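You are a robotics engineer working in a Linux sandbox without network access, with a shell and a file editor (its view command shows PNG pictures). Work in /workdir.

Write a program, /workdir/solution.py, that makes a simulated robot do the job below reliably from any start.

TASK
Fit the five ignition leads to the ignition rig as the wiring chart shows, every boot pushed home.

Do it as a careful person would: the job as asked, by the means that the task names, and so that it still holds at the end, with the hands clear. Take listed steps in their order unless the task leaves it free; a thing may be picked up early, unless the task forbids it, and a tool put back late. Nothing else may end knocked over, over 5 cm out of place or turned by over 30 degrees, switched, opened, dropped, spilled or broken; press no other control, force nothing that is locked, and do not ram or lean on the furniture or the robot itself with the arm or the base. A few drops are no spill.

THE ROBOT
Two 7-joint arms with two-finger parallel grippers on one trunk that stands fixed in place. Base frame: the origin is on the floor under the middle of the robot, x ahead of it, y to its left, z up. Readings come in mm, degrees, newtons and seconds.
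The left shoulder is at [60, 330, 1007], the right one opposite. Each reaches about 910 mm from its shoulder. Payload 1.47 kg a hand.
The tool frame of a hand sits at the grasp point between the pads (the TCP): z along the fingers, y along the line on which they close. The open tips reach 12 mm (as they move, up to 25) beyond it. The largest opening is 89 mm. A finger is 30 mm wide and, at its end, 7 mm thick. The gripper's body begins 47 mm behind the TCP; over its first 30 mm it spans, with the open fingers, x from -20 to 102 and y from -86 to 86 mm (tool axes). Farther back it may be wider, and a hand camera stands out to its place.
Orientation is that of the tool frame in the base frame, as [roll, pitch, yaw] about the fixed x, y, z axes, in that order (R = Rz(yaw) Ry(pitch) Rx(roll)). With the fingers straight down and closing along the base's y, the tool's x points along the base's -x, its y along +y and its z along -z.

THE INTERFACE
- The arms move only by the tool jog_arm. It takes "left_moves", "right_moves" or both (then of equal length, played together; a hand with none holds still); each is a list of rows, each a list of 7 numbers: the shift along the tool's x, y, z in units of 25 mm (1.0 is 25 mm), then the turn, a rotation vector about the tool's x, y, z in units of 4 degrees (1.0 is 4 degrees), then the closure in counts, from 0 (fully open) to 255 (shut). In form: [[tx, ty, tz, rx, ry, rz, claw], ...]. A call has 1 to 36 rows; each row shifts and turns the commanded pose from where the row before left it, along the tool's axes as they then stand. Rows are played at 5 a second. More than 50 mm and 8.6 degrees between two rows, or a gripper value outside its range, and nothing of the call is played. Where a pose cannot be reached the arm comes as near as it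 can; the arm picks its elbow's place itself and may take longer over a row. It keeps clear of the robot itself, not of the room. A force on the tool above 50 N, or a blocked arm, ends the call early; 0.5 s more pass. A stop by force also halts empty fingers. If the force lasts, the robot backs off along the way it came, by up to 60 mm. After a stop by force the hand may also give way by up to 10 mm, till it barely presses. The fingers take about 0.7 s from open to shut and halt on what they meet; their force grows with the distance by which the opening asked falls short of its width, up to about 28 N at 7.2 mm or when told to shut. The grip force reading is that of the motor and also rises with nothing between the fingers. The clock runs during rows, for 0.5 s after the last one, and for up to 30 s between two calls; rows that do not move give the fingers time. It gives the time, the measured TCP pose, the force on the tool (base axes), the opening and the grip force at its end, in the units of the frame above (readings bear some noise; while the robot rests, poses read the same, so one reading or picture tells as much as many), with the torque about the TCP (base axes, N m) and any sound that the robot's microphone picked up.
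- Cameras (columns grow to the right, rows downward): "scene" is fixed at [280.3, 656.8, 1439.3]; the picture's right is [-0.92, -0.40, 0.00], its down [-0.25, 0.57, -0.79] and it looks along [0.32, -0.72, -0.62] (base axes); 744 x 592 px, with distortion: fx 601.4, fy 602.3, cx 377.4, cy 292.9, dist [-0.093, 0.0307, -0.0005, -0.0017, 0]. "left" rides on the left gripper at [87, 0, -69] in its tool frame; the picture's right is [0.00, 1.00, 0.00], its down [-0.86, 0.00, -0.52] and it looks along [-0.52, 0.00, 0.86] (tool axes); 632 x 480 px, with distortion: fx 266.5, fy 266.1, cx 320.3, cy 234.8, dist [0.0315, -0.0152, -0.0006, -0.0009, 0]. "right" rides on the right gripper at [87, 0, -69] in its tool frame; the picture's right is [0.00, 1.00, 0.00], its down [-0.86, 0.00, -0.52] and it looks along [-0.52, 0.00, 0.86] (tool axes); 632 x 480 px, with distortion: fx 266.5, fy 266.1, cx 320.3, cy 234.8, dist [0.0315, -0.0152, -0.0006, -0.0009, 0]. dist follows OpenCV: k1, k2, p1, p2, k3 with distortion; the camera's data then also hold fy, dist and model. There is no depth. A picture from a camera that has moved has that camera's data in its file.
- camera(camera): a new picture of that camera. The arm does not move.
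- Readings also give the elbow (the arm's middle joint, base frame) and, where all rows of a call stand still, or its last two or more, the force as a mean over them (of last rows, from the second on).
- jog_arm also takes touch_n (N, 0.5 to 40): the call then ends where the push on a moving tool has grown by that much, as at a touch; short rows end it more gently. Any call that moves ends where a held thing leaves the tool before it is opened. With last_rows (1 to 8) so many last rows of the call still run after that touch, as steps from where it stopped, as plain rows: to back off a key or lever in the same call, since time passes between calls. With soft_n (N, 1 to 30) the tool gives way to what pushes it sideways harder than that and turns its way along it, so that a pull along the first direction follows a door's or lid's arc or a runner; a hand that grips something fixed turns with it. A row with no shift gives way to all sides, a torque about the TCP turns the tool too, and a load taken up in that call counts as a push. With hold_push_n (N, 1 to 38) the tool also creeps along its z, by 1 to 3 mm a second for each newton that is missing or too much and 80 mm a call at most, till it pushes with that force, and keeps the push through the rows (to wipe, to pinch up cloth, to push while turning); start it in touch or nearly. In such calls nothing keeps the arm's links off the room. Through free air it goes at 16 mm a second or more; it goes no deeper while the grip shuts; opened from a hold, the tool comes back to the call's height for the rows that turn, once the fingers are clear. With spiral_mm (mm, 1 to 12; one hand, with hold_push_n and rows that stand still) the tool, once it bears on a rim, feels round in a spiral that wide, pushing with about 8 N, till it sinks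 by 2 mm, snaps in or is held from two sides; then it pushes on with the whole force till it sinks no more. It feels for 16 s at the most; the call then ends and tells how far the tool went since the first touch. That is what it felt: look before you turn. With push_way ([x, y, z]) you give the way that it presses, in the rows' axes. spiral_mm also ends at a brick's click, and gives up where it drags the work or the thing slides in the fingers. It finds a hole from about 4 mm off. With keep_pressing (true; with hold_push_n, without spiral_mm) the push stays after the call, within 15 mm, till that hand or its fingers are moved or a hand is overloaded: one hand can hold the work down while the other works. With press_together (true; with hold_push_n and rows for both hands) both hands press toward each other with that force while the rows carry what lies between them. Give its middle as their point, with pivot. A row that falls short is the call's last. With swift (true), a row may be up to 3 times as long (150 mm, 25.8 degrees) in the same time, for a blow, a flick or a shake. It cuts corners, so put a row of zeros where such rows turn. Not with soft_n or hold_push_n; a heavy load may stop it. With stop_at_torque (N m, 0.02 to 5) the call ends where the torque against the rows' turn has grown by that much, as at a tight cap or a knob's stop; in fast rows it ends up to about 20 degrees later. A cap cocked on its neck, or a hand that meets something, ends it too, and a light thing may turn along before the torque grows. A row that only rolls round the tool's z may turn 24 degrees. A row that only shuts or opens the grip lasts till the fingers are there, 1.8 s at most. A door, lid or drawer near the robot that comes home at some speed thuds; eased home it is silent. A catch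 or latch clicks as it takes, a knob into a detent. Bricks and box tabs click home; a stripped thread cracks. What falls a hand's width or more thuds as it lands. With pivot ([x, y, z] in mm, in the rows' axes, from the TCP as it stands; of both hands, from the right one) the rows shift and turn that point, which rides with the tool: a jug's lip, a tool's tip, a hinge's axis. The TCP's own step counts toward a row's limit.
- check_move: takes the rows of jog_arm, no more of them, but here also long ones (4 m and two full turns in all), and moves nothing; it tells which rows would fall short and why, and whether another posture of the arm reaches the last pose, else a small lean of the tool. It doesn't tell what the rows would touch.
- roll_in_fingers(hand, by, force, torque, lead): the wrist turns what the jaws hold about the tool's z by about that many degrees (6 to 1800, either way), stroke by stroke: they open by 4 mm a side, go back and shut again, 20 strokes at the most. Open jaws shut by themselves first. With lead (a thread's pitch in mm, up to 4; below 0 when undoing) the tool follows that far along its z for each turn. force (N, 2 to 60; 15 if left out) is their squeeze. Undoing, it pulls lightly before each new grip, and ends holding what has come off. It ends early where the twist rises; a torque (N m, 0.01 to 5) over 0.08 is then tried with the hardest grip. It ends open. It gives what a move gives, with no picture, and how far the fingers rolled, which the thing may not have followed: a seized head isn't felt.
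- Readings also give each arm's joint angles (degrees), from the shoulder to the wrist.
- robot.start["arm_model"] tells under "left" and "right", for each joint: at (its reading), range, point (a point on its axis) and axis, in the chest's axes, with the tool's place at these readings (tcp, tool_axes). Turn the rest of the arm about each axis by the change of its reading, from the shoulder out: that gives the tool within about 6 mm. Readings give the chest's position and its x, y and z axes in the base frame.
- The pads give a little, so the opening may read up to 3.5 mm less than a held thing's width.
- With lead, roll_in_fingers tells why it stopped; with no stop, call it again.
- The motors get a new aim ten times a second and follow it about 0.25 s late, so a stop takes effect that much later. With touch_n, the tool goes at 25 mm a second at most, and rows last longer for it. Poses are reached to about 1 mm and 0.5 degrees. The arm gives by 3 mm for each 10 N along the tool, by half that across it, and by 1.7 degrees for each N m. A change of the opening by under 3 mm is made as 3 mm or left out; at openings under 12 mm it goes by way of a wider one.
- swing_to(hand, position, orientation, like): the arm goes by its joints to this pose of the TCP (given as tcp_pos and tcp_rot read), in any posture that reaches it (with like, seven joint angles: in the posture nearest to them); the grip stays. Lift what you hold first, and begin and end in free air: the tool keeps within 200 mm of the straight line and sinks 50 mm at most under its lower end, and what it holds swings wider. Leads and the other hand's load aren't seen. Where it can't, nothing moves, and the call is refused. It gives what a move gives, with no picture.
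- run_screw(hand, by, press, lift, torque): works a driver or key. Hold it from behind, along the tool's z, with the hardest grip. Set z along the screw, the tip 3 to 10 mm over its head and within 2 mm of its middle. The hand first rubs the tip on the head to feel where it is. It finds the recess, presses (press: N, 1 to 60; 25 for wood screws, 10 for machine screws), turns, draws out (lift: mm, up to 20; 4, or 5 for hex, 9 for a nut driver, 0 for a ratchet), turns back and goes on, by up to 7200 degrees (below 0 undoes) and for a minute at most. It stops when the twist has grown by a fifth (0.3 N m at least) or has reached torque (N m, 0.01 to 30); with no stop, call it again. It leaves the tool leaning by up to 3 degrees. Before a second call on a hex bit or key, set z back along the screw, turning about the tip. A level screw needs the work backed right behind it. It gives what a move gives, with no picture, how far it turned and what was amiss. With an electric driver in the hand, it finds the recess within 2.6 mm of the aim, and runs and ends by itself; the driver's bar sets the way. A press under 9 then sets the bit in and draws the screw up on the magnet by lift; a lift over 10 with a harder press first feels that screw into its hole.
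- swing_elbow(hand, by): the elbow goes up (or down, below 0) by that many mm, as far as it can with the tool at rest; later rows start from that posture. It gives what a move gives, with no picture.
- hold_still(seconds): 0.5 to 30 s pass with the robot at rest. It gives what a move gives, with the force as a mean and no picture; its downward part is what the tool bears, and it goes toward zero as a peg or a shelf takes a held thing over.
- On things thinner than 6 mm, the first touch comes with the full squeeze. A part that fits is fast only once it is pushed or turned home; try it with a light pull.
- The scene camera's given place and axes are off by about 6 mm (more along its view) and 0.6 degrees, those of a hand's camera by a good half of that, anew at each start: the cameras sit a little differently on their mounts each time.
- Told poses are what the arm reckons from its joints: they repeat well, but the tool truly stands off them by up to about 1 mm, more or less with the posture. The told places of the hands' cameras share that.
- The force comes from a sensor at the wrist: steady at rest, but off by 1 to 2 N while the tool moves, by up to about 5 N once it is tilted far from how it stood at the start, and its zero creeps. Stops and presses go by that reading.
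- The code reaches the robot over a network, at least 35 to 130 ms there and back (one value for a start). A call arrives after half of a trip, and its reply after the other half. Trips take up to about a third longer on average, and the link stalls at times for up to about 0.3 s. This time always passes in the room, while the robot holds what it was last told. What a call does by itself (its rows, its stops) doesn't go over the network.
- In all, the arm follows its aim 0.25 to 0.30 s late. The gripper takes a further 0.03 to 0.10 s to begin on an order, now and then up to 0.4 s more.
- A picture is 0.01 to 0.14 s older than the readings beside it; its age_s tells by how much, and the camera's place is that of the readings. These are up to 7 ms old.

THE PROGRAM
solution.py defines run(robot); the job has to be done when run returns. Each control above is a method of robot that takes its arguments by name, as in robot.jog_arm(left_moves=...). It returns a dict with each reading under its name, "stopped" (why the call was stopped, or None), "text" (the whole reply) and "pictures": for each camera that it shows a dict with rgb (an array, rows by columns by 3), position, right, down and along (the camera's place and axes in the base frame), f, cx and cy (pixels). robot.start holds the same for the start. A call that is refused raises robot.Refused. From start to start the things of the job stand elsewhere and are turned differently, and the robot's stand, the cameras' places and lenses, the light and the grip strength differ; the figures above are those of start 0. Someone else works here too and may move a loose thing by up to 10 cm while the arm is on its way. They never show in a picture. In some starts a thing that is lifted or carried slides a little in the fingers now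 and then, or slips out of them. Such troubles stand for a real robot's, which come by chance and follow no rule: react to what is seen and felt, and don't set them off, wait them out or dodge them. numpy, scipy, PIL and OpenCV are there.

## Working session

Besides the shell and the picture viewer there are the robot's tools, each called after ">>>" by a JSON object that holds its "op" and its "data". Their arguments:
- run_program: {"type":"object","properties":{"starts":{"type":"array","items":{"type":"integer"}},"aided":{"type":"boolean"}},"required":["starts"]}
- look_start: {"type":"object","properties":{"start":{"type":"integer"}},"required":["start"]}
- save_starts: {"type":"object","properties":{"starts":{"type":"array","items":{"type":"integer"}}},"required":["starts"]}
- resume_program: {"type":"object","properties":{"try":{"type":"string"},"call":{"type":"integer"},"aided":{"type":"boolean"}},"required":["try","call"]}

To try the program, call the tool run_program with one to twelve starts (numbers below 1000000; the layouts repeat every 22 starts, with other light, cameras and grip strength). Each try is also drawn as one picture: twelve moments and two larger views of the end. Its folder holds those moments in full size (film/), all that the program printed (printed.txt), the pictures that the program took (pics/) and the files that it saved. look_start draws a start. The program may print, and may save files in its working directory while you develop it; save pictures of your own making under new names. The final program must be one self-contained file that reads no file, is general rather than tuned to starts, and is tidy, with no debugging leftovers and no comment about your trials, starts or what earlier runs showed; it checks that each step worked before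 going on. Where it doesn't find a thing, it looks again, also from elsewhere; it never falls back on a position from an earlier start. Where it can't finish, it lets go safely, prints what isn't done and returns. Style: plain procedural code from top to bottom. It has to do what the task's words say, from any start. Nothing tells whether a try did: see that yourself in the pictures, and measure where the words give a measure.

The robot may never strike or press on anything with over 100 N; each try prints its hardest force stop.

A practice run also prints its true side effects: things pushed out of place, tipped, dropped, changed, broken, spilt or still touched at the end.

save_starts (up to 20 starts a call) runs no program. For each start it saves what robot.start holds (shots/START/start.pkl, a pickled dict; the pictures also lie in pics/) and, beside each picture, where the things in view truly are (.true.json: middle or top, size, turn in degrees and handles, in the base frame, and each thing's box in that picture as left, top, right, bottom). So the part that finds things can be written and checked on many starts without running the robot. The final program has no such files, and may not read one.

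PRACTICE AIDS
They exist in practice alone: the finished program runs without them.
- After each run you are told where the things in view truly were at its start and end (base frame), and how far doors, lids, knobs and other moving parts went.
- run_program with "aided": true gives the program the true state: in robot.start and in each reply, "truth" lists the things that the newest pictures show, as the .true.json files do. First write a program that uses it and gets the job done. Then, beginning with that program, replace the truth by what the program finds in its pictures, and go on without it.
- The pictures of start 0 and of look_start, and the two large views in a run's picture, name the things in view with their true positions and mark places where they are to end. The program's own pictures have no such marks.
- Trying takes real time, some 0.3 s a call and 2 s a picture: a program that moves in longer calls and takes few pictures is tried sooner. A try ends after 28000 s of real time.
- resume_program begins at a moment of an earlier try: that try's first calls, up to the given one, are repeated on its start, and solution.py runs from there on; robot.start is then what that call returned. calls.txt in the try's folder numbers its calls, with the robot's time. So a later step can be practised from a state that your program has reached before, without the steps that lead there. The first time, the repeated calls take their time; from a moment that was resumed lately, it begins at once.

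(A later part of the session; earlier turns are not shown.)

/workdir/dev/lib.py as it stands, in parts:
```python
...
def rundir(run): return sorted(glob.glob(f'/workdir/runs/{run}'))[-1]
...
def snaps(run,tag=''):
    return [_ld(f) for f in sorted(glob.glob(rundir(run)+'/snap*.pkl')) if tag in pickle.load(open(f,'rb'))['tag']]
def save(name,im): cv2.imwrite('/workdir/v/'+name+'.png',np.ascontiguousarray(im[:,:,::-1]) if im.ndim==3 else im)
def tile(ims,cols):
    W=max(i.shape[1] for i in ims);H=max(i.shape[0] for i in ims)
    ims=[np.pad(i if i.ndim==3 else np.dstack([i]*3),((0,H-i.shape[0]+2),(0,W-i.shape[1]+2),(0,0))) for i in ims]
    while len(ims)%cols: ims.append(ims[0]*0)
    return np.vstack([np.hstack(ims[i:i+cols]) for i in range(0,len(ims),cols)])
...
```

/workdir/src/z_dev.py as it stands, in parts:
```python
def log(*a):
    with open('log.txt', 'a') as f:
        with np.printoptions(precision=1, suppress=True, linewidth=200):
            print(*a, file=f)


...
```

```bash
cd /workdir && grep -H "HELD before" runs/016_start*/log.txt | sed -E 's/runs\/016_start//; s/\/log.txt://; s/HELD before//; s/assumed //' | awk '{print}' | cut -c1-120
```

```text
66    right [-10.    0.   17.7] 0.0 true-assumed [-0.4  0.1  0.3] yaw 89.0 tilt 90
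66    left [-9.9  0.  21.7] 0.0 true-assumed [ 1.1 -0.7  0.7] yaw -90.0 tilt 90
66    right [-10.4  -0.   18.8] 0.0 true-assumed [-0.   0.  -0.5] yaw 89.0 tilt 90
66    left [-11.1  -0.   17.9] 0.0 true-assumed [ 0.2 -0.4 -0.1] yaw -91.0 tilt 90
66    right [-10.6  -0.   18. ] 0.0 true-assumed [-0.5  0.2  0.3] yaw 90.0 tilt 90
66    left [-10.9  -0.   17.9] 0.0 true-assumed [-0.  -0.5  0.1] yaw -90.0 tilt 90
66    right [-10.4  -0.   19.2] 0.0 true-assumed [-0.1 -0.5  0. ] yaw 89.0 tilt 90
66    left [-10.9   0.   18.4] 0.0 true-assumed [ 0.4 -0.5 -0.5] yaw -90.0 tilt 90
66    right [ 9.8 -0.  18.7] 0.0 true-assumed [-2.   0.3  0.5] yaw -90.0 tilt 90
66    right [-10.4   0.   17.9] 0.0 true-assumed [ 0.3 -0.4 -0.7] yaw -82.0 tilt 85
67    right [-9.1 -0.  17.6] 0.0 true-assumed [ 0.4 -0.3  1.2] yaw 89.0 tilt 90
67    left [-11.8  -0.   21.4] 0.0 true-assumed [1.5 0.3 1.7] yaw -89.0 tilt 90
67    right [-10.5   0.   18.5] 0.0 true-assumed [0.4 0.1 0.9] yaw 90.0 tilt 90
67    left [-10.5   0.   19.3] 0.0 true-assumed [ 0.8 -0.   1.2] yaw -88.0 tilt 91
67    right [-10.7  -0.   18. ] 0.0 true-assumed [0.5 0.5 0.1] yaw 96.0 tilt 92
67    left [-11.2   0.   17.5] 0.0 true-assumed [ 0.2 -0.5  0.6] yaw -89.0 tilt 90
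67    right [-9.3  0.  17.5] 0.0 true-assumed [ 0.5 -0.1  1.4] yaw 91.0 tilt 90
67    left [-10.2   0.   18.1] 0.0 true-assumed [ 1.7 -0.4 -0. ] yaw -86.0 tilt 92
67    right [10.6 -0.  17.4] 0.0 true-assumed [-1.6 -0.1  1.2] yaw -91.0 tilt 89
68    right [-9.5  0.  18.4] 0.0 true-assumed [-0.4  0.2  0.8] yaw 90.0 tilt 90
68    left [-10.8  -0.   17.8] 0.0 true-assumed [ 0.9  0.5 -0.6] yaw -98.0 tilt 87
68    left [-11.    0.   20.7] 0.0 true-assumed [0.8 0.3 0.1] yaw -91.0 tilt 88
68    right [-9.6 -0.  18.5] 0.0 true-assumed [ 1.2  0.1 -0.5] yaw 90.0 tilt 90
68    left [-10.7  -0.   16.7] 0.0 true-assumed [0.2 0.1 0.1] yaw -85.0 tilt 92
68    right [-10.    0.   17.6] 0.0 true-assumed [1.1 0.5 0.2] yaw 91.0 tilt 90
68    left [-10.8  -0.   17.6] 0.0 true-assumed [0.5 0.6 0.6] yaw -90.0 tilt 90
68    right [-10.3   0.   18.2] 0.0 true-assumed [ 0.5 -0.2  0.5] yaw 90.0 tilt 90
68    left [-11.1   0.   17.1] 0.0 true-assumed [1.3 0.1 0.4] yaw -90.0 tilt 90
68    right [10.9 -0.  17.6] 0.0 true-assumed [-0.8 -0.5  0.4] yaw -91.0 tilt 90
68    right [-10.1  -0.   17.8] 0.0 true-assumed [ 0.2  0.3 -0.9] yaw 64.0 tilt 83
69    right [-9.7  0.  18.7] 0.0 true-assumed [ 1.2 -0.4 -0.6] yaw 90.0 tilt 90
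69    left [-10.6   0.   19.9] 0.0 true-assumed [1.  0.6 0. ] yaw -90.0 tilt 90
69    right [-10.7  -0.   17.9] 0.0 true-assumed [ 0.7 -0.3 -0.1] yaw 90.0 tilt 90
69    left [-10.3  -0.   17.5] 0.0 true-assumed [ 2.4  0.8 -0. ] yaw -89.0 tilt 90
69    right [-10.1  -0.   18.7] 0.0 true-assumed [-0.  -0.9 -2. ] yaw 100.0 tilt 94
69    left [-11.1  -0.   18.1] 0.0 true-assumed [ 2.1  0.3 -0.3] yaw -90.0 tilt 90
69    right [-10.1  -0.   18.1] 0.0 true-assumed [-0.3 -0.5  0. ] yaw 90.0 tilt 90
69    left [-10.8  -0.   17.9] 0.0 true-assumed [ 0.5 -0.2 -0.7] yaw -84.0 tilt 92
69    right [ 9.6 -0.  18.3] 0.0 true-assumed [1.  0.2 0.1] yaw -89.0 tilt 90
69    right [-10.1  -0.   18.8] 0.0 true-assumed [ 0.7 -0.5 -2.2] yaw 76.0 tilt 84
70    right [-9.5 -0.  22.7] 0.0 true-assumed [-0.1  0.4  0.1] yaw 91.0 tilt 91
70    left [-10.9   0.   17.5] 0.0 true-assumed [1.1 0.1 0.9] yaw -90.0 tilt 90
70    right [-9.8 -0.  18.2] 0.0 true-assumed [ 0.5 -0.1  0.1] yaw 87.0 tilt 89
70    left [-10.8   0.   17.1] 0.0 true-assumed [0.7 0.4 0.1] yaw -89.0 tilt 90
70    right [-10.  -0.  19.] 0.0 true-assumed [ 0.2  0.2 -0.5] yaw 90.0 tilt 90
70    left [-11.1   0.   18.5] 0.0 true-assumed [0.3 0.5 0.4] yaw -90.0 tilt 90
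70    right [-10.1   0.   18.7] 0.0 true-assumed [-0.4  0.1  0.1] yaw 91.0 tilt 90
70    left [-11.3  -0.   17.6] 0.0 true-assumed [0.1 0.1 0.5] yaw -91.0 tilt 90
70    right [10.   0.  17.8] 0.0 true-assumed [-0.5 -0.  -0.1] yaw -90.0 tilt 90
70    right [-10.8  -0.   17.9] 0.0 true-assumed [ 0.4 -0.3 -1.7] yaw 67.0 tilt 83
71    right [-10.1  -0.   17.9] 0.0 true-assumed [ 0.1 -0.5  0.3] yaw 91.0 tilt 90
71    left [-11.1   0.   18. ] 0.0 true-assumed [0.6 0.1 0.4] yaw -90.0 tilt 90
71    right [-9.6  0.  17.6] 0.0 true-assumed [ 0.2 -0.8  0.4] yaw 89.0 tilt 90
71    left [-10.4  -0.   17.5] 0.0 true-assumed [ 0.3 -0.5  1.2] yaw -89.0 tilt 90
71    right [-10.1   0.   18.1] 0.0 true-assumed [-0.  -0.6  0.9] yaw -90.0 tilt 90
71    left [-10.6  -0.   18.3] 0.0 true-assumed [ 0.6  0.  -0.7] yaw -96.0 tilt 93
71    right [-10.   0.  20.] 0.0 true-assumed [0.1 0.1 0.8] yaw 90.0 tilt 90
71    left [-11.1  -0.   17.2] 0.0 true-assumed [ 0.4 -0.3  0.6] yaw -90.0 tilt 90
71    right [10.1 -0.  18. ] 0.0 true-assumed [-0.6  0.4  0.5] yaw -90.0 tilt 90
71    right [-9.7 -0.  17.8] 0.0 true-assumed [ 1.9 -0.6 -0.4] yaw -80.0 tilt 84
71    right [-10.2   0.   18.5] 0.0 true-assumed [ 2.5 -0.  -1.3] yaw -79.0 tilt 82
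71    right [-10.2   0.   17.9] 0.0 true-assumed [ 1.6 -0.2 -1.8] yaw -80.0 tilt 82
72    right [-10.6  -0.   18.5] 0.0 true-assumed [ 1.2  0.  -3.7] yaw 125.0 tilt 119
72    right [-10.6  -0.   20. ] 0.0 true-assumed [-0.  -0.1 -2.3] yaw 114.0 tilt 99
72    left [-11.    0.   21.8] 0.0 true-assumed [1.1 0.3 0.5] yaw -89.0 tilt 90
72    left [-11.5  -0.   17.7] 0.0 true-assumed [ 1.   0.2 -0.5] yaw -90.0 tilt 90
72    right [-9.6  0.  17.4] 0.0 true-assumed [-0.1  0.1 -2.9] yaw -68.0 tilt 100
72    right [-11.    0.   18.5] 0.0 true-assumed [ 0.4 -0.2 -0.1] yaw -82.0 tilt 94
72    left [-11.    0.   17.2] 0.0 true-assumed [ 1.8 -0.2  0.9] yaw 91.0 tilt 91
72    right [-10.2  -0.   17.9] 0.0 true-assumed [ 0.9 -0.1 -1.1] yaw -75.0 tilt 96
72    left [-11.8   0.   22.1] 0.0 true-assumed [1.3 0.2 0.3] yaw 91.0 tilt 91
72    right [-10.1   0.   17.7] 0.0 true-assumed [-0.5  0.1  0.1] yaw 91.0 tilt 90
72    left [-11.1  -0.   16.9] 0.0 true-assumed [0.9 0.1 0.1] yaw -89.0 tilt 90
72    right [ 9.8  0.  18.5] 0.0 true-assumed [-1.4  0.1  0.2] yaw -90.0 tilt 90
72    right [-10.1  -0.   17.7] 0.0 true-assumed [-0.   0.8 -1.4] yaw 60.0 tilt 82
72    right [-9.9  0.  18. ] 0.0 true-assumed [ 0.6  0.5 -1.7] yaw 37.0 tilt 78
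72    right [-10.8  -0.   17.5] 0.0 true-assumed [ 1.   0.  -1.8] yaw 47.0 tilt 79
72    right [-10.    0.   18.5] 0.0 true-assumed [ 1.3  0.8 -2.1] yaw 43.0 tilt 79
72    right [-10.8  -0.   18.5] 0.0 true-assumed [ 0.9  0.4 -0. ] yaw 105.0 tilt 94
73    right [-9.3 -0.  20.4] 0.0 true-assumed [-0.6  1.3  0. ] yaw 90.0 tilt 90
73    left [-11.    0.   21.4] 0.0 true-assumed [ 0.4 -0.5  0.9] yaw -92.0 tilt 89
73    right [-9.8  0.  18.1] 0.0 true-assumed [ 0.3  0.4 -0.3] yaw 90.0 tilt 90
73    left [-11.1  -0.   17.5] 0.0 true-assumed [ 0.7 -0.1  0.5] yaw -89.0 tilt 90
73    right [-9.9  0.  18.3] 0.0 true-assumed [-0.1  0.9  0.5] yaw 91.0 tilt 90
73    left [-11.    0.   17.6] 0.0 true-assumed [-0.3  0.6  0. ] yaw -89.0 tilt 90
73    right [-9.9 -0.  18.8] 0.0 true-assumed [ 0.8  0.8 -0.4] yaw 90.0 tilt 90
73    left [-11.1  -0.   16.9] 0.0 true-assumed [ 0.5 -0.4  0.9] yaw -92.0 tilt 89
73    right [10.4  0.  17.6] 0.0 true-assumed [-0.5 -1.4  0.6] yaw -89.0 tilt 90
73    right [-10.8   0.   18.5] 0.0 true-assumed [ 1.4  1.4 -0.8] yaw 60.0 tilt 82
74    right [-10.1   0.   18.9] 0.0 true-assumed [ 0.2 -0.6 -0.5] yaw 90.0 tilt 90
74    left [-10.5   0.   17.5] 0.0 true-assumed [ 0.9 -0.8  0.5] yaw -89.0 tilt 90
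74    right [-10.2  -0.   17.8] 0.0 true-assumed [ 0.6  0.2 -0.5] yaw 91.0 tilt 90
74    left [-10.6  -0.   17.6] 0.0 true-assumed [-0.  -0.6 -0.1] yaw -89.0 tilt 90
74    right [-10.3   0.   17.6] 0.0 true-assumed [ 0.9  0.3 -0.2] yaw 90.0 tilt 90
74    left [-10.2  -0.   18.1] 0.0 true-assumed [ 0.6 -0.3  0. ] yaw 90.0 tilt 90
74    right [-9.8  0.  17.7] 0.0 true-assumed [ 0.5 -0.4  0.3] yaw -97.0 tilt 93
74    left [-10.3   0.   17.4] 0.0 true-assumed [ 0.3 -0.8 -0.3] yaw -90.0 tilt 90
74    right [ 9.6 -0.  17.7] 0.0 true-assumed [-1.7  0.1 -0.2] yaw -90.0 tilt 90
74    right [-10.1   0.   17.6] 0.0 true-assumed [ 0.9  0.2 -1. ] yaw 65.0 tilt 83
75    right [-10.5   0.   18.5] 0.0 true-assumed [ 0.7  0.3 -1.1] yaw -88.0 tilt 94
75    left [-11.6   0.   18.1] 0.0 true-assumed [1.9 0.3 1. ] yaw -91.0 tilt 90
75    right [-9.3  0.  17.5] 0.0 true-assumed [-0.2  0.4  0.6] yaw 91.0 tilt 90
75    left [-11.2   0.   17.2] 0.0 true-assumed [0.9 0.1 0.8] yaw -90.0 tilt 90
75    right [-9.9  0.  18.2] 0.0 true-assumed [0.1 0.3 1. ] yaw 90.0 tilt 90
75    left [-11.4   0.   17.5] 0.0 true-assumed [ 1.7 -0.3  0.8] yaw -90.0 tilt 90
75    right [-9.7  0.  17.6] 0.0 true-assumed [-0.  -0.4  0.8] yaw 90.0 tilt 90
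75    left [-11.3   0.   17.6] 0.0 true-assumed [ 1.5  0.  -1.4] yaw -77.0 tilt 96
76    right [-10.2   0.   18.9] 0.0 true-assumed [0.4 0.2 0.2] yaw 90.0 tilt 90
76    left [-11.    0.   17.2] 0.0 true-assumed [0.4 0.5 0.9] yaw -91.0 tilt 90
76    left [-10.1  -0.   17.7] 0.0 true-assumed [-0.1  0.5 -0.6] yaw -103.0 tilt 85
76    left [-10.3   0.   16.7] 0.0 true-assumed [-0.   0.3  0.9] yaw -90.0 tilt 90
76    right [-10.4  -0.   17.8] 0.0 true-assumed [ 0.4 -0.2 -0.1] yaw 90.0 tilt 90
76    left [-10.6   0.   17.4] 0.0 true-assumed [0.9 0.5 0. ] yaw -91.0 tilt 90
76    right [-9.4  0.  18.7] 0.0 true-assumed [ 0.4  0.4 -0.4] yaw 82.0 tilt 87
76    left [-11.5   0.   18.7] 0.0 true-assumed [0.1 0.1 0.5] yaw -89.0 tilt 90
76    right [-9.5 -0.  17.4] 0.0 true-assumed [-0.2  0.6  0.5] yaw 90.0 tilt 90
76    left [-11.3   0.   18.4] 0.0 true-assumed [-0.5  0.7  0.4] yaw -90.0 tilt 90
76    right [10.6  0.  17.6] 0.0 true-assumed [-0.4  0.5  0.2] yaw -90.0 tilt 91
76    right [-10.1  -0.   17.6] 0.0 true-assumed [ 1.3 -0.3 -0.5] yaw -84.0 tilt 86
77    right [-10.   -0.   17.9] 0.0 true-assumed [ 0.2 -1.7  0.9] yaw 90.0 tilt 90
77    left [-11.4  -0.   20.6] 0.0 true-assumed [ 1.2 -0.7  0.7] yaw -90.0 tilt 90
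77    right [-9.4 -0.  17.5] 0.0 true-assumed [ 0.7 -0.8  1. ] yaw 92.0 tilt 91
77    left [-10.9  -0.   17.6] 0.0 true-assumed [0.8 0.1 1.7] yaw -90.0 tilt 90
77    right [-10.   -0.   22.1] 0.0 true-assumed [ 0.9 -1.5  0.8] yaw 89.0 tilt 90
77    left [-10.6   0.   18.4] 0.0 true-assumed [ 1.2 -0.4  1.3] yaw -91.0 tilt 89
77    right [-10.4   0.   17.1] 0.0 true-assumed [-0.9 -1.4  0.7] yaw 90.0 tilt 90
77    left [-11.2  -0.   18. ] 0.0 true-assumed [ 0.3 -0.7  1.2] yaw -90.0 tilt 90
77    right [10.5 -0.  18. ] 0.0 true-assumed [0.5 1.4 1.1] yaw 90.0 tilt 89
77    right [-10.   -0.   18.4] 0.0 true-assumed [ 1.2 -1.6 -0.6] yaw 92.0 tilt 82
77    right [-9.7 -0.  17.5] 0.0 true-assumed [ 2.1 -1.7 -0.4] yaw 92.0 tilt 81
77    right [-10.3  -0.   17. ] 0.0 true-assumed [ 1.  -1.5 -0.5] yaw 92.0 tilt 80
77    right [-10.7  -0.   17.5] 0.0 true-assumed [ 0.5 -1.4 -0.4] yaw 91.0 tilt 81
77    right [-9.3 -0.  17.9] 0.0 true-assumed [ 1.9 -1.5 -0.8] yaw 92.0 tilt 80
77    right [ 9.8 -0.  17.4] 0.0 true-assumed [0.4 1.9 3.6] yaw -100.0 tilt 86
77    right [-9.9 -0.  17.6] 0.0 true-assumed [ 1.6 -1.2  0.5] yaw 90.0 tilt 90
```

```bash
cd /workdir && for s in 68 69 72 73 77; do echo "== $s"; grep -B7 "SETBACK the lead slipped" runs/016_start$s/log.txt | sed -E 's/J \[[^]]*\]//g' | cut -c1-210; done; grep -h -m3 -B2 -A3 "left the tool" runs/016_start67/calls.txt | cut -c1-600
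```

```text
== 68
  #71 pic 25 right ['hover', 'aim_at_boot']
   TRUTH quality 0.71 8.0 est [-73.  180.7 -48.9] 86.8 4.7 err(along,across,z) [1.2 0.6 2. ] yaw -4.0 tilt 90
   GRASP right 8.0 along -10.0 turn 180.0 lean 0.0 roll 0.0 depth 6.5
  #72 140.7 close_on R [-73.2 166.7  -3.4] [-93.3  -4.5   0.4] F [-0.1 -0.2  0.5] w 22.4   
  #73 143.7 close_on R [-74.2 169.7 -31.1] [-92.8  -4.9  -0.3] F [-0.1 -0.2  0.5] w 22.4   
  #74 144.9 set_opening R [-74.2 169.4 -31.2] [-92.9  -4.9  -0.3] F [ 0.2 -0.6  0.4] w 14.8   
  #75 147.8 carry_to R [-73.4 169.7  24.1] [-92.9  -4.9  -0.2] F [-0.  -0.4  0.2] w 0.0  row 13 (right hand): the held thing left the tool; the commanded pose is now th 
SETBACK the lead slipped out of the right hand
--
  #513 pic 87 right ['hover', 'aim_at_boot']
   TRUTH quality 0.74 8.0 est [-124.7 -123.3  -51.2] 76.4 3.7 err(along,across,z) [ 0.2  0.  -0.2] yaw -15.0 tilt 90
   GRASP right 8.0 along -10.0 turn 180.0 lean 0.0 roll 0.0 depth 6.5
  #514 820.2 close_on R [-127.2 -132.9   -5.2] [-103.5    0.2    0.1] F [ 0.4 -1.1  0.9] w 22.7   ['stops so far: 1, the hardest at 51 N']
  #515 823.1 close_on R [-127.4 -132.7  -32.4] [-103.5    0.3    0.1] F [ 0.2 -1.5  1.1] w 22.7   ['stops so far: 1, the hardest at 51 N']
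  #516 824.7 set_opening R [-127.3 -132.6  -32.2] [-103.7   -0.     0. ] F [ 0.2 -1.3  0.8] w 14.8   ['stops so far: 1, the hardest at 51 N']
  #517 828.8 fit_blue R [-126.8 -132.3   48.5] [-103.7   -0.     0.1] F [ 0.3 -1.3  0.9] w 0.0  row 19 (right hand): the held thing left the tool; the commanded pose is now th ['heard: thud', 'stops so far: 1, 
SETBACK the lead slipped out of the right hand
== 69
  #226 344.9 close_on R [-205.  -151.7   -4.5] [-78.8  -0.    0.2] F [-0.3  0.5  0.8] w 22.8   
  #227 348.0 close_on R [-204.1 -152.7  -32.1] [-78.8  -0.   -0.3] F [0.4 0.7 1. ] w 22.8   
  #228 349.2 set_opening R [-204.  -152.8  -32.2] [-78.8  -0.   -0.3] F [0.1 0.3 1.2] w 14.8   
  #229 350.8 fit_red L [-161.3  351.1  -11.5] [69.1 -0.  -0.2] F [-0.  -0.2 -0.1] w 11.6  R [-204.1 -150.9  -12.5] [-78.8   0.1  -0.3] F [-0.4  0.4  0.5] w 14.8   
  #230 354.2 goes_taut L [-160.3  366.3  -12. ] [69.1 -0.1 -0.2] F [-0.4 -3.2 -0.2] w 11.6  row 14 (left hand): the force on the tool changed by as much as was asked; the  
   TAUT 453.7 467.4 True
  #231 355.6 fit_red L [-160.5  346.3   39.5] [69.1  0.  -0.1] F [ 0.1 -0.1  0. ] w 11.6  R [-204.1 -129.5   39.1] [-78.8   0.1  -0.3] F [-0.1  0.4  0.9] w 0.0  row 5 (right hand): the held thing left the tool;
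SETBACK the lead slipped out of the right hand
== 72
  #352 pic 55 right ['hover', 'aim_at_boot']
   TRUTH quality 0.69 8.0 est [ -32.1 -164.1  -52.1] -85.4 -7.0 err(along,across,z) [ 0.2  0.5 -1.1] yaw 1.0 tilt 90
   GRASP right 8.0 along -10.0 turn 0.0 lean 0.0 roll 21.0 depth 0.4
  #353 566.8 close_on R [ -50.9 -155.8   -2.2] [-85.4  -0.2  20.9] F [1.  0.3 0.5] w 23.2   ['stops so far: 1']
  #354 569.8 close_on R [ -42.3 -155.   -28.1] [-85.3  -0.   21.3] F [1.3 0.5 1. ] w 23.2   ['stops so far: 1']
  #355 571.1 set_opening R [ -42.  -154.9  -27.4] [-85.4  -0.1  21.4] F [1.9 0.3 2.4] w 14.8   ['stops so far: 1']
  #356 574.6 carry_to R [ -42.4 -155.4   41.2] [-85.4  -0.1  21.3] F [1.1 0.5 0.4] w 0.0  row 16 (right hand): the held thing left the tool; the commanded pose is now th ['stops so far: 1']
SETBACK the lead slipped out of the right hand
== 73
  #253 423.7 close_on R [-195.6 -168.1   -5.2] [-90.3  -0.    0.1] F [ 0.1 -0.   0.1] w 22.7   
  #254 426.7 close_on R [-194.9 -168.3  -32.1] [-90.3  -0.    0.1] F [ 0.3 -0.5  0.2] w 22.7   
  #255 428.0 set_opening R [-195.1 -168.3  -32.1] [-90.3   0.3  -0.3] F [ 0.4 -0.3  0.4] w 14.7   
  #256 429.7 fit_red L [-198.4  348.8  -11.3] [90.5  0.1  0. ] F [-0.9  1.1  0.3] w 11.5  R [-194.8 -166.9  -11.9] [-90.3   0.3  -0.3] F [ 0.3 -0.2 -0.2] w 14.7   
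  #257 432.6 goes_taut L [-198.5  359.1  -11.4] [90.5 -0.   0. ] F [-0.9 -2.2  0.2] w 11.5  row 11 (left hand): the force on the tool changed by as much as was asked; the  
   TAUT 462.9 470.7 True
  #258 434.6 fit_red L [-198.4  329.    63.3] [90.5  0.2  0. ] F [-0.7  0.6 -0.1] w 11.5  R [-195.4 -135.6   63.4] [-90.3   0.2  -0.3] F [ 0.1 -0.1 -0.2] w 0.0  row 7 (right hand): the held thing left the tool;
SETBACK the lead slipped out of the right hand
== 77
  #321 503.1 close_on R [ -60.  -108.5   -2.2] [-81.   -0.   20.9] F [ 0.8  0.1 -0.5] w 22.8   
  #322 506.1 close_on R [ -50.9 -106.5  -28. ] [-81.   -0.   20.9] F [ 0.6 -0.  -0.5] w 22.8   
  #323 507.3 set_opening R [ -51.2 -106.6  -27.6] [-80.9  -0.   20.9] F [-0.  -0.1  0.7] w 14.4   
  #324 512.5 carry_to R [ -49.9 -106.6   75.4] [-81.    0.1  21. ] F [ 1. -0. -1.] w 11.6   
  #325 520.3 carry_to R [-117.5 -266.2   74.8] [-92.1   0.1  10.3] F [ 0.5  0.1 -0.4] w 11.6   
  #326 527.9 carry_to R [-182.6 -421.    75.4] [-103.4   -0.3    0.2] F [ 0.3 -0.1 -0.5] w 11.6   
  #327 532.1 carry_to R [-189.5 -448.3   -5.5] [-103.3    0.3    0. ] F [ 0.4 -0.3 -0.4] w 0.0  row 20 (right hand): the held thing left the tool; the commanded pose is now th 
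SETBACK the lead slipped out of the right hand
```

```bash
cd /workdir && cat > dev/t30.py <<'E'
# moments at which the width reading of a holding hand dips
import re,glob,sys
for f in sorted(glob.glob('/workdir/runs/%s_start*/log.txt'%sys.argv[1])):
    last={}
    for line in open(f):
        m=re.match(r'\s+#(\d+) ([\d.]+) (\w+) ',line)
        if not m: continue
        for h,w in re.findall(r' ([LR]) \[[^]]*\] \[[^]]*\] F \[[^]]*\] w ([\d.]+)',line):
            w=float(w)
            if h in last and m[3] not in('set_opening','withdraw','close_on','hover','take_seated','aim_at_boot','survey') and 5<last[h]<17.5 and abs(w-last[h])>0.8:
                print(f[-15:-8],m[1],m[2],m[3],h,last[h],'->',w)
            last[h]=w
E
python dev/t30.py 016
```

```text
start66 134 252.2 insert L 12.3 -> 17.3
start66 208 363.8 insert L 11.6 -> 16.3
start66 275 467.7 insert L 11.6 -> 16.3
start66 345 572.6 insert L 11.6 -> 16.3
start67 83 163.2 fit_red L 11.9 -> 16.8
start67 229 383.6 insert L 11.6 -> 16.5
start67 323 533.9 insert L 11.6 -> 16.5
start67 394 637.1 insert L 11.6 -> 16.5
start67 476 770.8 insert R 15.5 -> 0.0
start68 75 147.8 carry_to R 14.8 -> 0.0
start68 128 240.0 insert L 11.2 -> 16.5
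start68 213 378.8 insert L 12.3 -> 17.6
start68 292 493.0 insert L 11.2 -> 16.5
start68 365 596.2 insert L 11.2 -> 16.5
start68 448 711.4 insert L 11.2 -> 16.5
start68 517 828.8 fit_blue R 14.8 -> 0.0
start69 89 152.6 insert L 11.6 -> 16.8
start69 159 248.7 fit_red L 11.6 -> 12.4
start69 160 251.4 fit_red L 12.4 -> 11.6
start69 181 279.8 insert L 11.6 -> 16.4
start69 231 355.6 fit_red R 14.8 -> 0.0
start69 294 467.8 insert L 11.6 -> 16.4
start69 407 618.1 insert L 11.6 -> 16.4
start70 85 156.6 insert L 11.3 -> 16.4
start70 203 342.3 insert L 11.3 -> 16.4
start70 295 479.4 insert L 11.3 -> 16.4
start70 392 614.0 insert L 11.3 -> 16.4
start71 115 210.6 insert L 11.2 -> 16.4
start71 199 323.7 insert L 11.2 -> 16.4
start71 342 554.8 insert L 11.2 -> 16.4
start71 419 670.0 insert L 11.2 -> 16.4
start72 228 362.1 insert L 11.2 -> 16.4
start72 310 506.8 insert L 12.0 -> 17.6
start72 356 574.6 carry_to R 14.8 -> 0.0
start72 509 844.5 insert L 11.2 -> 16.4
start72 615 993.1 insert L 12.0 -> 16.8
start72 739 1199.0 insert L 11.2 -> 16.4
start72 779 1258.4 carry_to R 14.0 -> 13.2
start73 62 117.8 fit_red L 12.5 -> 17.3
start73 184 295.1 insert L 11.5 -> 16.3
start73 258 434.6 fit_red R 14.7 -> 0.0
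start73 320 548.6 insert L 11.5 -> 16.3
start73 396 669.9 insert L 11.5 -> 16.3
start74 111 211.7 insert L 11.3 -> 16.3
start74 184 320.5 insert L 11.3 -> 16.3
start74 259 431.4 insert L 11.3 -> 16.3
start74 347 560.2 insert L 11.3 -> 16.3
start75 87 149.8 insert L 11.5 -> 16.6
start75 164 273.4 insert L 11.5 -> 16.6
start75 269 458.0 insert L 11.5 -> 16.6
start75 345 574.0 insert L 11.5 -> 16.6
start76 110 201.1 insert L 11.2 -> 16.3
start76 208 349.1 insert L 11.2 -> 16.3
start76 320 529.0 insert L 11.2 -> 16.3
start76 416 657.4 insert L 11.2 -> 16.3
start76 613 956.9 insert L 11.2 -> 16.7
start76 735 1166.4 insert L 11.2 -> 16.3
start77 83 144.8 insert L 11.6 -> 16.4
start77 149 250.3 insert L 11.6 -> 16.4
start77 212 351.0 insert L 11.6 -> 16.4
start77 281 455.1 insert L 11.6 -> 16.4
start77 324 512.5 carry_to R 14.4 -> 11.6
start77 327 532.1 carry_to R 11.6 -> 0.0
```

```bash
cd /workdir && grep -E "^  #" runs/016_start66/log.txt | sed -n '108,140p' | sed -E 's/J \[[^]]*\]//g' | cut -c1-200; sed -n '130,136p' runs/016_start66/calls.txt | cut -c1-300
```

```text
  #108 216.7 fit_red L [-56.6 237.5  65.8] [ 91.6   0.3 -14. ] F [-0.3  0.8 -0.4] w 12.3  R [ -52.1 -226.1   62.7] [-88.9  -0.3  -0.1] F [ 0.1 -0.7 -0.2] w 14.8   
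  #109 220.3 fit_red R [-79.6 -30.   63.2] [-0.2 -0.1  0.1] F [ 0.6 -0.2 -0.1] w 14.8  L [-132.7  303.5   66.1] [45.  -0.1 -0.1] F [-0.5  0.5  0.1] w 12.3   
  #110 221.7 insert R [-43.8 -30.7  62.5] [ 0.3  0.3 -0.2] F [ 0.3  0.1 -0.4] w 14.8   
  #111 224.7 insert R [-43.7 -29.2  17.4] [-0.2 -0.2  0.1] F [ 0.5  0.  -0.4] w 14.8   
  #112 pic 34 right ['log_held', 'insert']
  #113 226.6 insert R [-38.  -29.5  17.8] [-0.2 -0.2  0.1] F [ 0.3 -0.1 -0.4] w 14.8   
  #114 228.8 push_home R [-29.9 -29.9  18.3] [-0.2 -0.1  0.1] F [ 0.7 -0.3 -0.1] w 14.8  row 8 (right hand): the force on the tool changed by as much as was asked; the  
  #115 229.7 push_home R [-29.4 -29.9  18.3] [-0.2 -0.2  0. ] F [-2.5 -0.8  1.5] w 14.8   
  #116 230.5 push_home R [-28.5 -29.9  18.5] [-0.1 -0.4  0.1] F [-5.9 -0.7  2. ] w 14.8   
  #117 231.3 push_home R [-27.3 -29.8  18.6] [-0.2 -0.6  0. ] F [-9.4 -1.1  3.3] w 14.8   
  #118 232.1 push_home R [-25.1 -29.7  18.4] [-0.1 -0.6  0.1] F [-7.6 -0.8  2. ] w 14.8   
  #119 232.9 push_home R [-24.8 -29.8  18.6] [-0.1 -0.9  0. ] F [-10.9  -0.8   1.7] w 14.8   
  #120 233.7 push_home R [-24.1 -29.6  18.7] [-0.1 -1.1  0. ] F [-14.3  -1.7   2.8] w 14.8   
  #121 234.5 push_home R [-23.7 -29.6  18.8] [-0.1 -1.3 -0.1] F [-17.3  -2.4   2.7] w 14.8   
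  #122 235.3 push_home R [-22.9 -29.7  19. ] [-0.1 -1.5 -0.1] F [-21.6  -2.3   3.8] w 14.8   
  #123 236.1 push_home R [-22.4 -29.7  19. ] [ 0.  -1.7 -0.2] F [-23.8  -2.7   3.8] w 14.8   
  #124 236.9 push_home R [-22.2 -29.8  19.1] [ 0.1 -1.8 -0.3] F [-26.   -2.6   3.7] w 14.8   
  #125 237.8 push_home R [-18.3 -29.9  18.7] [ 0.1 -1.6 -0.2] F [-21.8  -1.6   0.5] w 14.8   ['heard: snap']
  #126 238.6 push_home R [-18.4 -30.   18.5] [ 0.2 -1.1 -0.1] F [-8.2  1.2 -3. ] w 14.8   
  #127 239.4 push_home R [-18.5 -30.   18.4] [ 0.2 -1.  -0. ] F [-5.8  1.4 -4. ] w 14.8   
  #128 240.2 push_home R [-18.5 -30.   18.4] [ 0.2 -0.9 -0. ] F [-4.6  1.1 -3.6] w 14.8   
  #129 241.0 push_home R [-18.6 -30.   18.3] [ 0.2 -0.7  0. ] F [-2.9  2.2 -4.6] w 14.8   
  #130 242.6 set_opening R [-18.6 -30.   18.3] [ 0.2 -0.7  0. ] F [-0.   0.1  0.1] w 19.6   
  #131 244.1 withdraw R [-16.6 -30.9  51.5] [0.2 0.1 0.2] F [ 0.1  0.1 -0.1] w 19.6   
  #132 246.6 withdraw R [-124.6 -240.6  190.8] [-8.  -8.  -0.1] F [ 0.4 -0.2 -0.1] w 88.7   
  #133 249.0 insert L [-53.9 149.2  67. ] [ -0.    0.1 -12.2] F [-0.3  0.8  0. ] w 12.3   
  #134 252.2 insert L [-54.1 150.2  20.1] [  0.1  -0.3 -11.8] F [-0.9  0.2 -0.3] w 17.3   
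  #135 pic 35 left ['log_held', 'insert']
  #136 254.1 insert L [-47.6 149.9  22.1] [  0.1   0.1 -12.1] F [-0.9  0.3 -0.8] w 17.3   
  #137 256.5 push_home L [-39.  149.3  21.5] [ -0.    0.1 -12.1] F [-3.3  0.9  0.3] w 17.3   
  #138 257.3 push_home L [-36.5 149.8  21.8] [  0.1   0.1 -12. ] F [-1.4  0.6  0.2] w 17.3   
  #139 258.1 push_home L [-35.6 149.5  21.7] [  0.1  -0.  -12. ] F [-4.9  2.2  1.5] w 17.3   
  #140 258.9 push_home L [-34.9 149.6  21.9] [  0.1  -0.3 -11.9] F [-7.8  2.9  1. ] w 17.3   
130 242.6 s jog_arm
131 244.1 s jog_arm
132 246.6 s jog_arm
133 249.0 s jog_arm
134 252.2 s jog_arm
135 252.2 s camera
136 254.1 s jog_arm
```

```bash
cd /workdir && grep -E "^  #" runs/016_start66/log.txt | sed -n '88,108p' | sed -E 's/J \[[^]]*\]//g' | cut -c1-200; cat > dev/t31.py <<'E'
from lib import *
ims=[]
for run,k in [('016_start66',0),('016_start66',1),('016_start66',9),('016_start72',0),('016_start72',13),('016_start75',7),('016_start76',2),('016_start66',8),('016_start77',9)]:
    s=[s for s in snaps(run,'log_held')]
    s=[x for x in s if True]
    lines=[l for l in open(rundir(run)+'/log.txt') if 'HELD' in l]
    idx=[i for i,l in enumerate(lines) if 'before' in l][k]
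    r=s[idx]; im=cv2.resize(r['view'].rgb[200:440,240:400],None,fx=2,fy=2,interpolation=cv2.INTER_CUBIC)
    cv2.putText(im,run[-2:]+' '+lines[idx].split('yaw')[1].strip(),(5,18),0,0.6,(0,255,0),2); ims.append(im)
save('m1',tile(ims,5))
E
python dev/t31.py
```

```text
  #88 174.7 survey R [-125.   -19.9  190.1] [-7.7 -8.  -0.2] F [ 0.4 -0.2 -0.1] w 88.7   
  #89 pic 28 right ['survey', 'next_step']
  #90 177.0 survey R [-125.1 -241.6  190.6] [-8.1 -7.8  0.2] F [ 0.3  0.1 -0.1] w 88.7   
  #91 pic 29 right ['survey', 'next_step']
  #92 185.3 aim_at_boot L [-117.2  245.9   84.7] [ 90.2  -8.4 -26.4] F [-0.3 -0.1 -1. ] w 88.7   
  #93 pic 30 left ['aim_at_boot', 'pick']
  #94 188.7 hover L [-71.3 257.6  29.4] [ 89.9   0.2 -13.7] F [-0.5  0.2 -0.1] w 88.7   
  #95 pic 31 left ['hover', 'aim_at_boot']
  #96 192.1 close_on L [-63.1 255.6  -2.6] [ 91.4  -0.1 -14.1] F [-0.3  0.3  0.1] w 24.9   
  #97 195.2 close_on L [-57.1 257.6 -28.3] [ 91.4  -0.1 -14.1] F [-0.4  0.4  0.1] w 24.9   
  #98 196.6 set_opening L [-57.  257.7 -28.2] [ 91.5  -0.1 -14.1] F [-0.2  0.8  0.3] w 12.3   
  #99 200.4 aim_at_boot R [-115.7 -250.6   82.2] [-89.8  -8.1  25.7] F [ 0.4  0.1 -0.3] w 88.7   
  #100 pic 32 right ['aim_at_boot', 'pick']
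  #101 203.1 hover R [ -50.8 -262.2   27.5] [-90.4   0.1   0.2] F [ 0.5  0.2 -0.1] w 88.7   
  #102 pic 33 right ['hover', 'aim_at_boot']
  #103 205.5 close_on R [ -51.1 -260.6   -4.9] [-89.3   0.1   0.1] F [ 0.3 -0.1 -0.3] w 22.8   
  #104 208.5 close_on R [ -51.9 -260.9  -32.6] [-89.1  -0.   -0.1] F [ 0.3 -0.2  0.2] w 22.8   
  #105 209.7 set_opening R [ -51.8 -260.9  -32.5] [-89.1  -0.   -0.1] F [0.6 0.1 0. ] w 14.8   
  #106 211.4 fit_red L [-56.2 255.3  -8.1] [ 91.4  -0.1 -14.1] F [-0.4  0.4 -0.5] w 12.3  R [ -52.2 -259.   -12.8] [-89.1  -0.   -0.1] F [ 0.1 -0.1 -0.3] w 14.8   
  #107 214.7 goes_taut L [-57.9 267.3  -8.8] [ 91.2  -0.4 -14.1] F [-0.2 -2.1  0. ] w 12.3  row 14 (left hand): the force on the tool changed by as much as was asked; the  
  #108 216.7 fit_red L [-56.6 237.5  65.8] [ 91.6   0.3 -14. ] F [-0.3  0.8 -0.4] w 12.3  R [ -52.1 -226.1   62.7] [-88.9  -0.3  -0.1] F [ 0.1 -0.7 -0.2] w 14.8   
```

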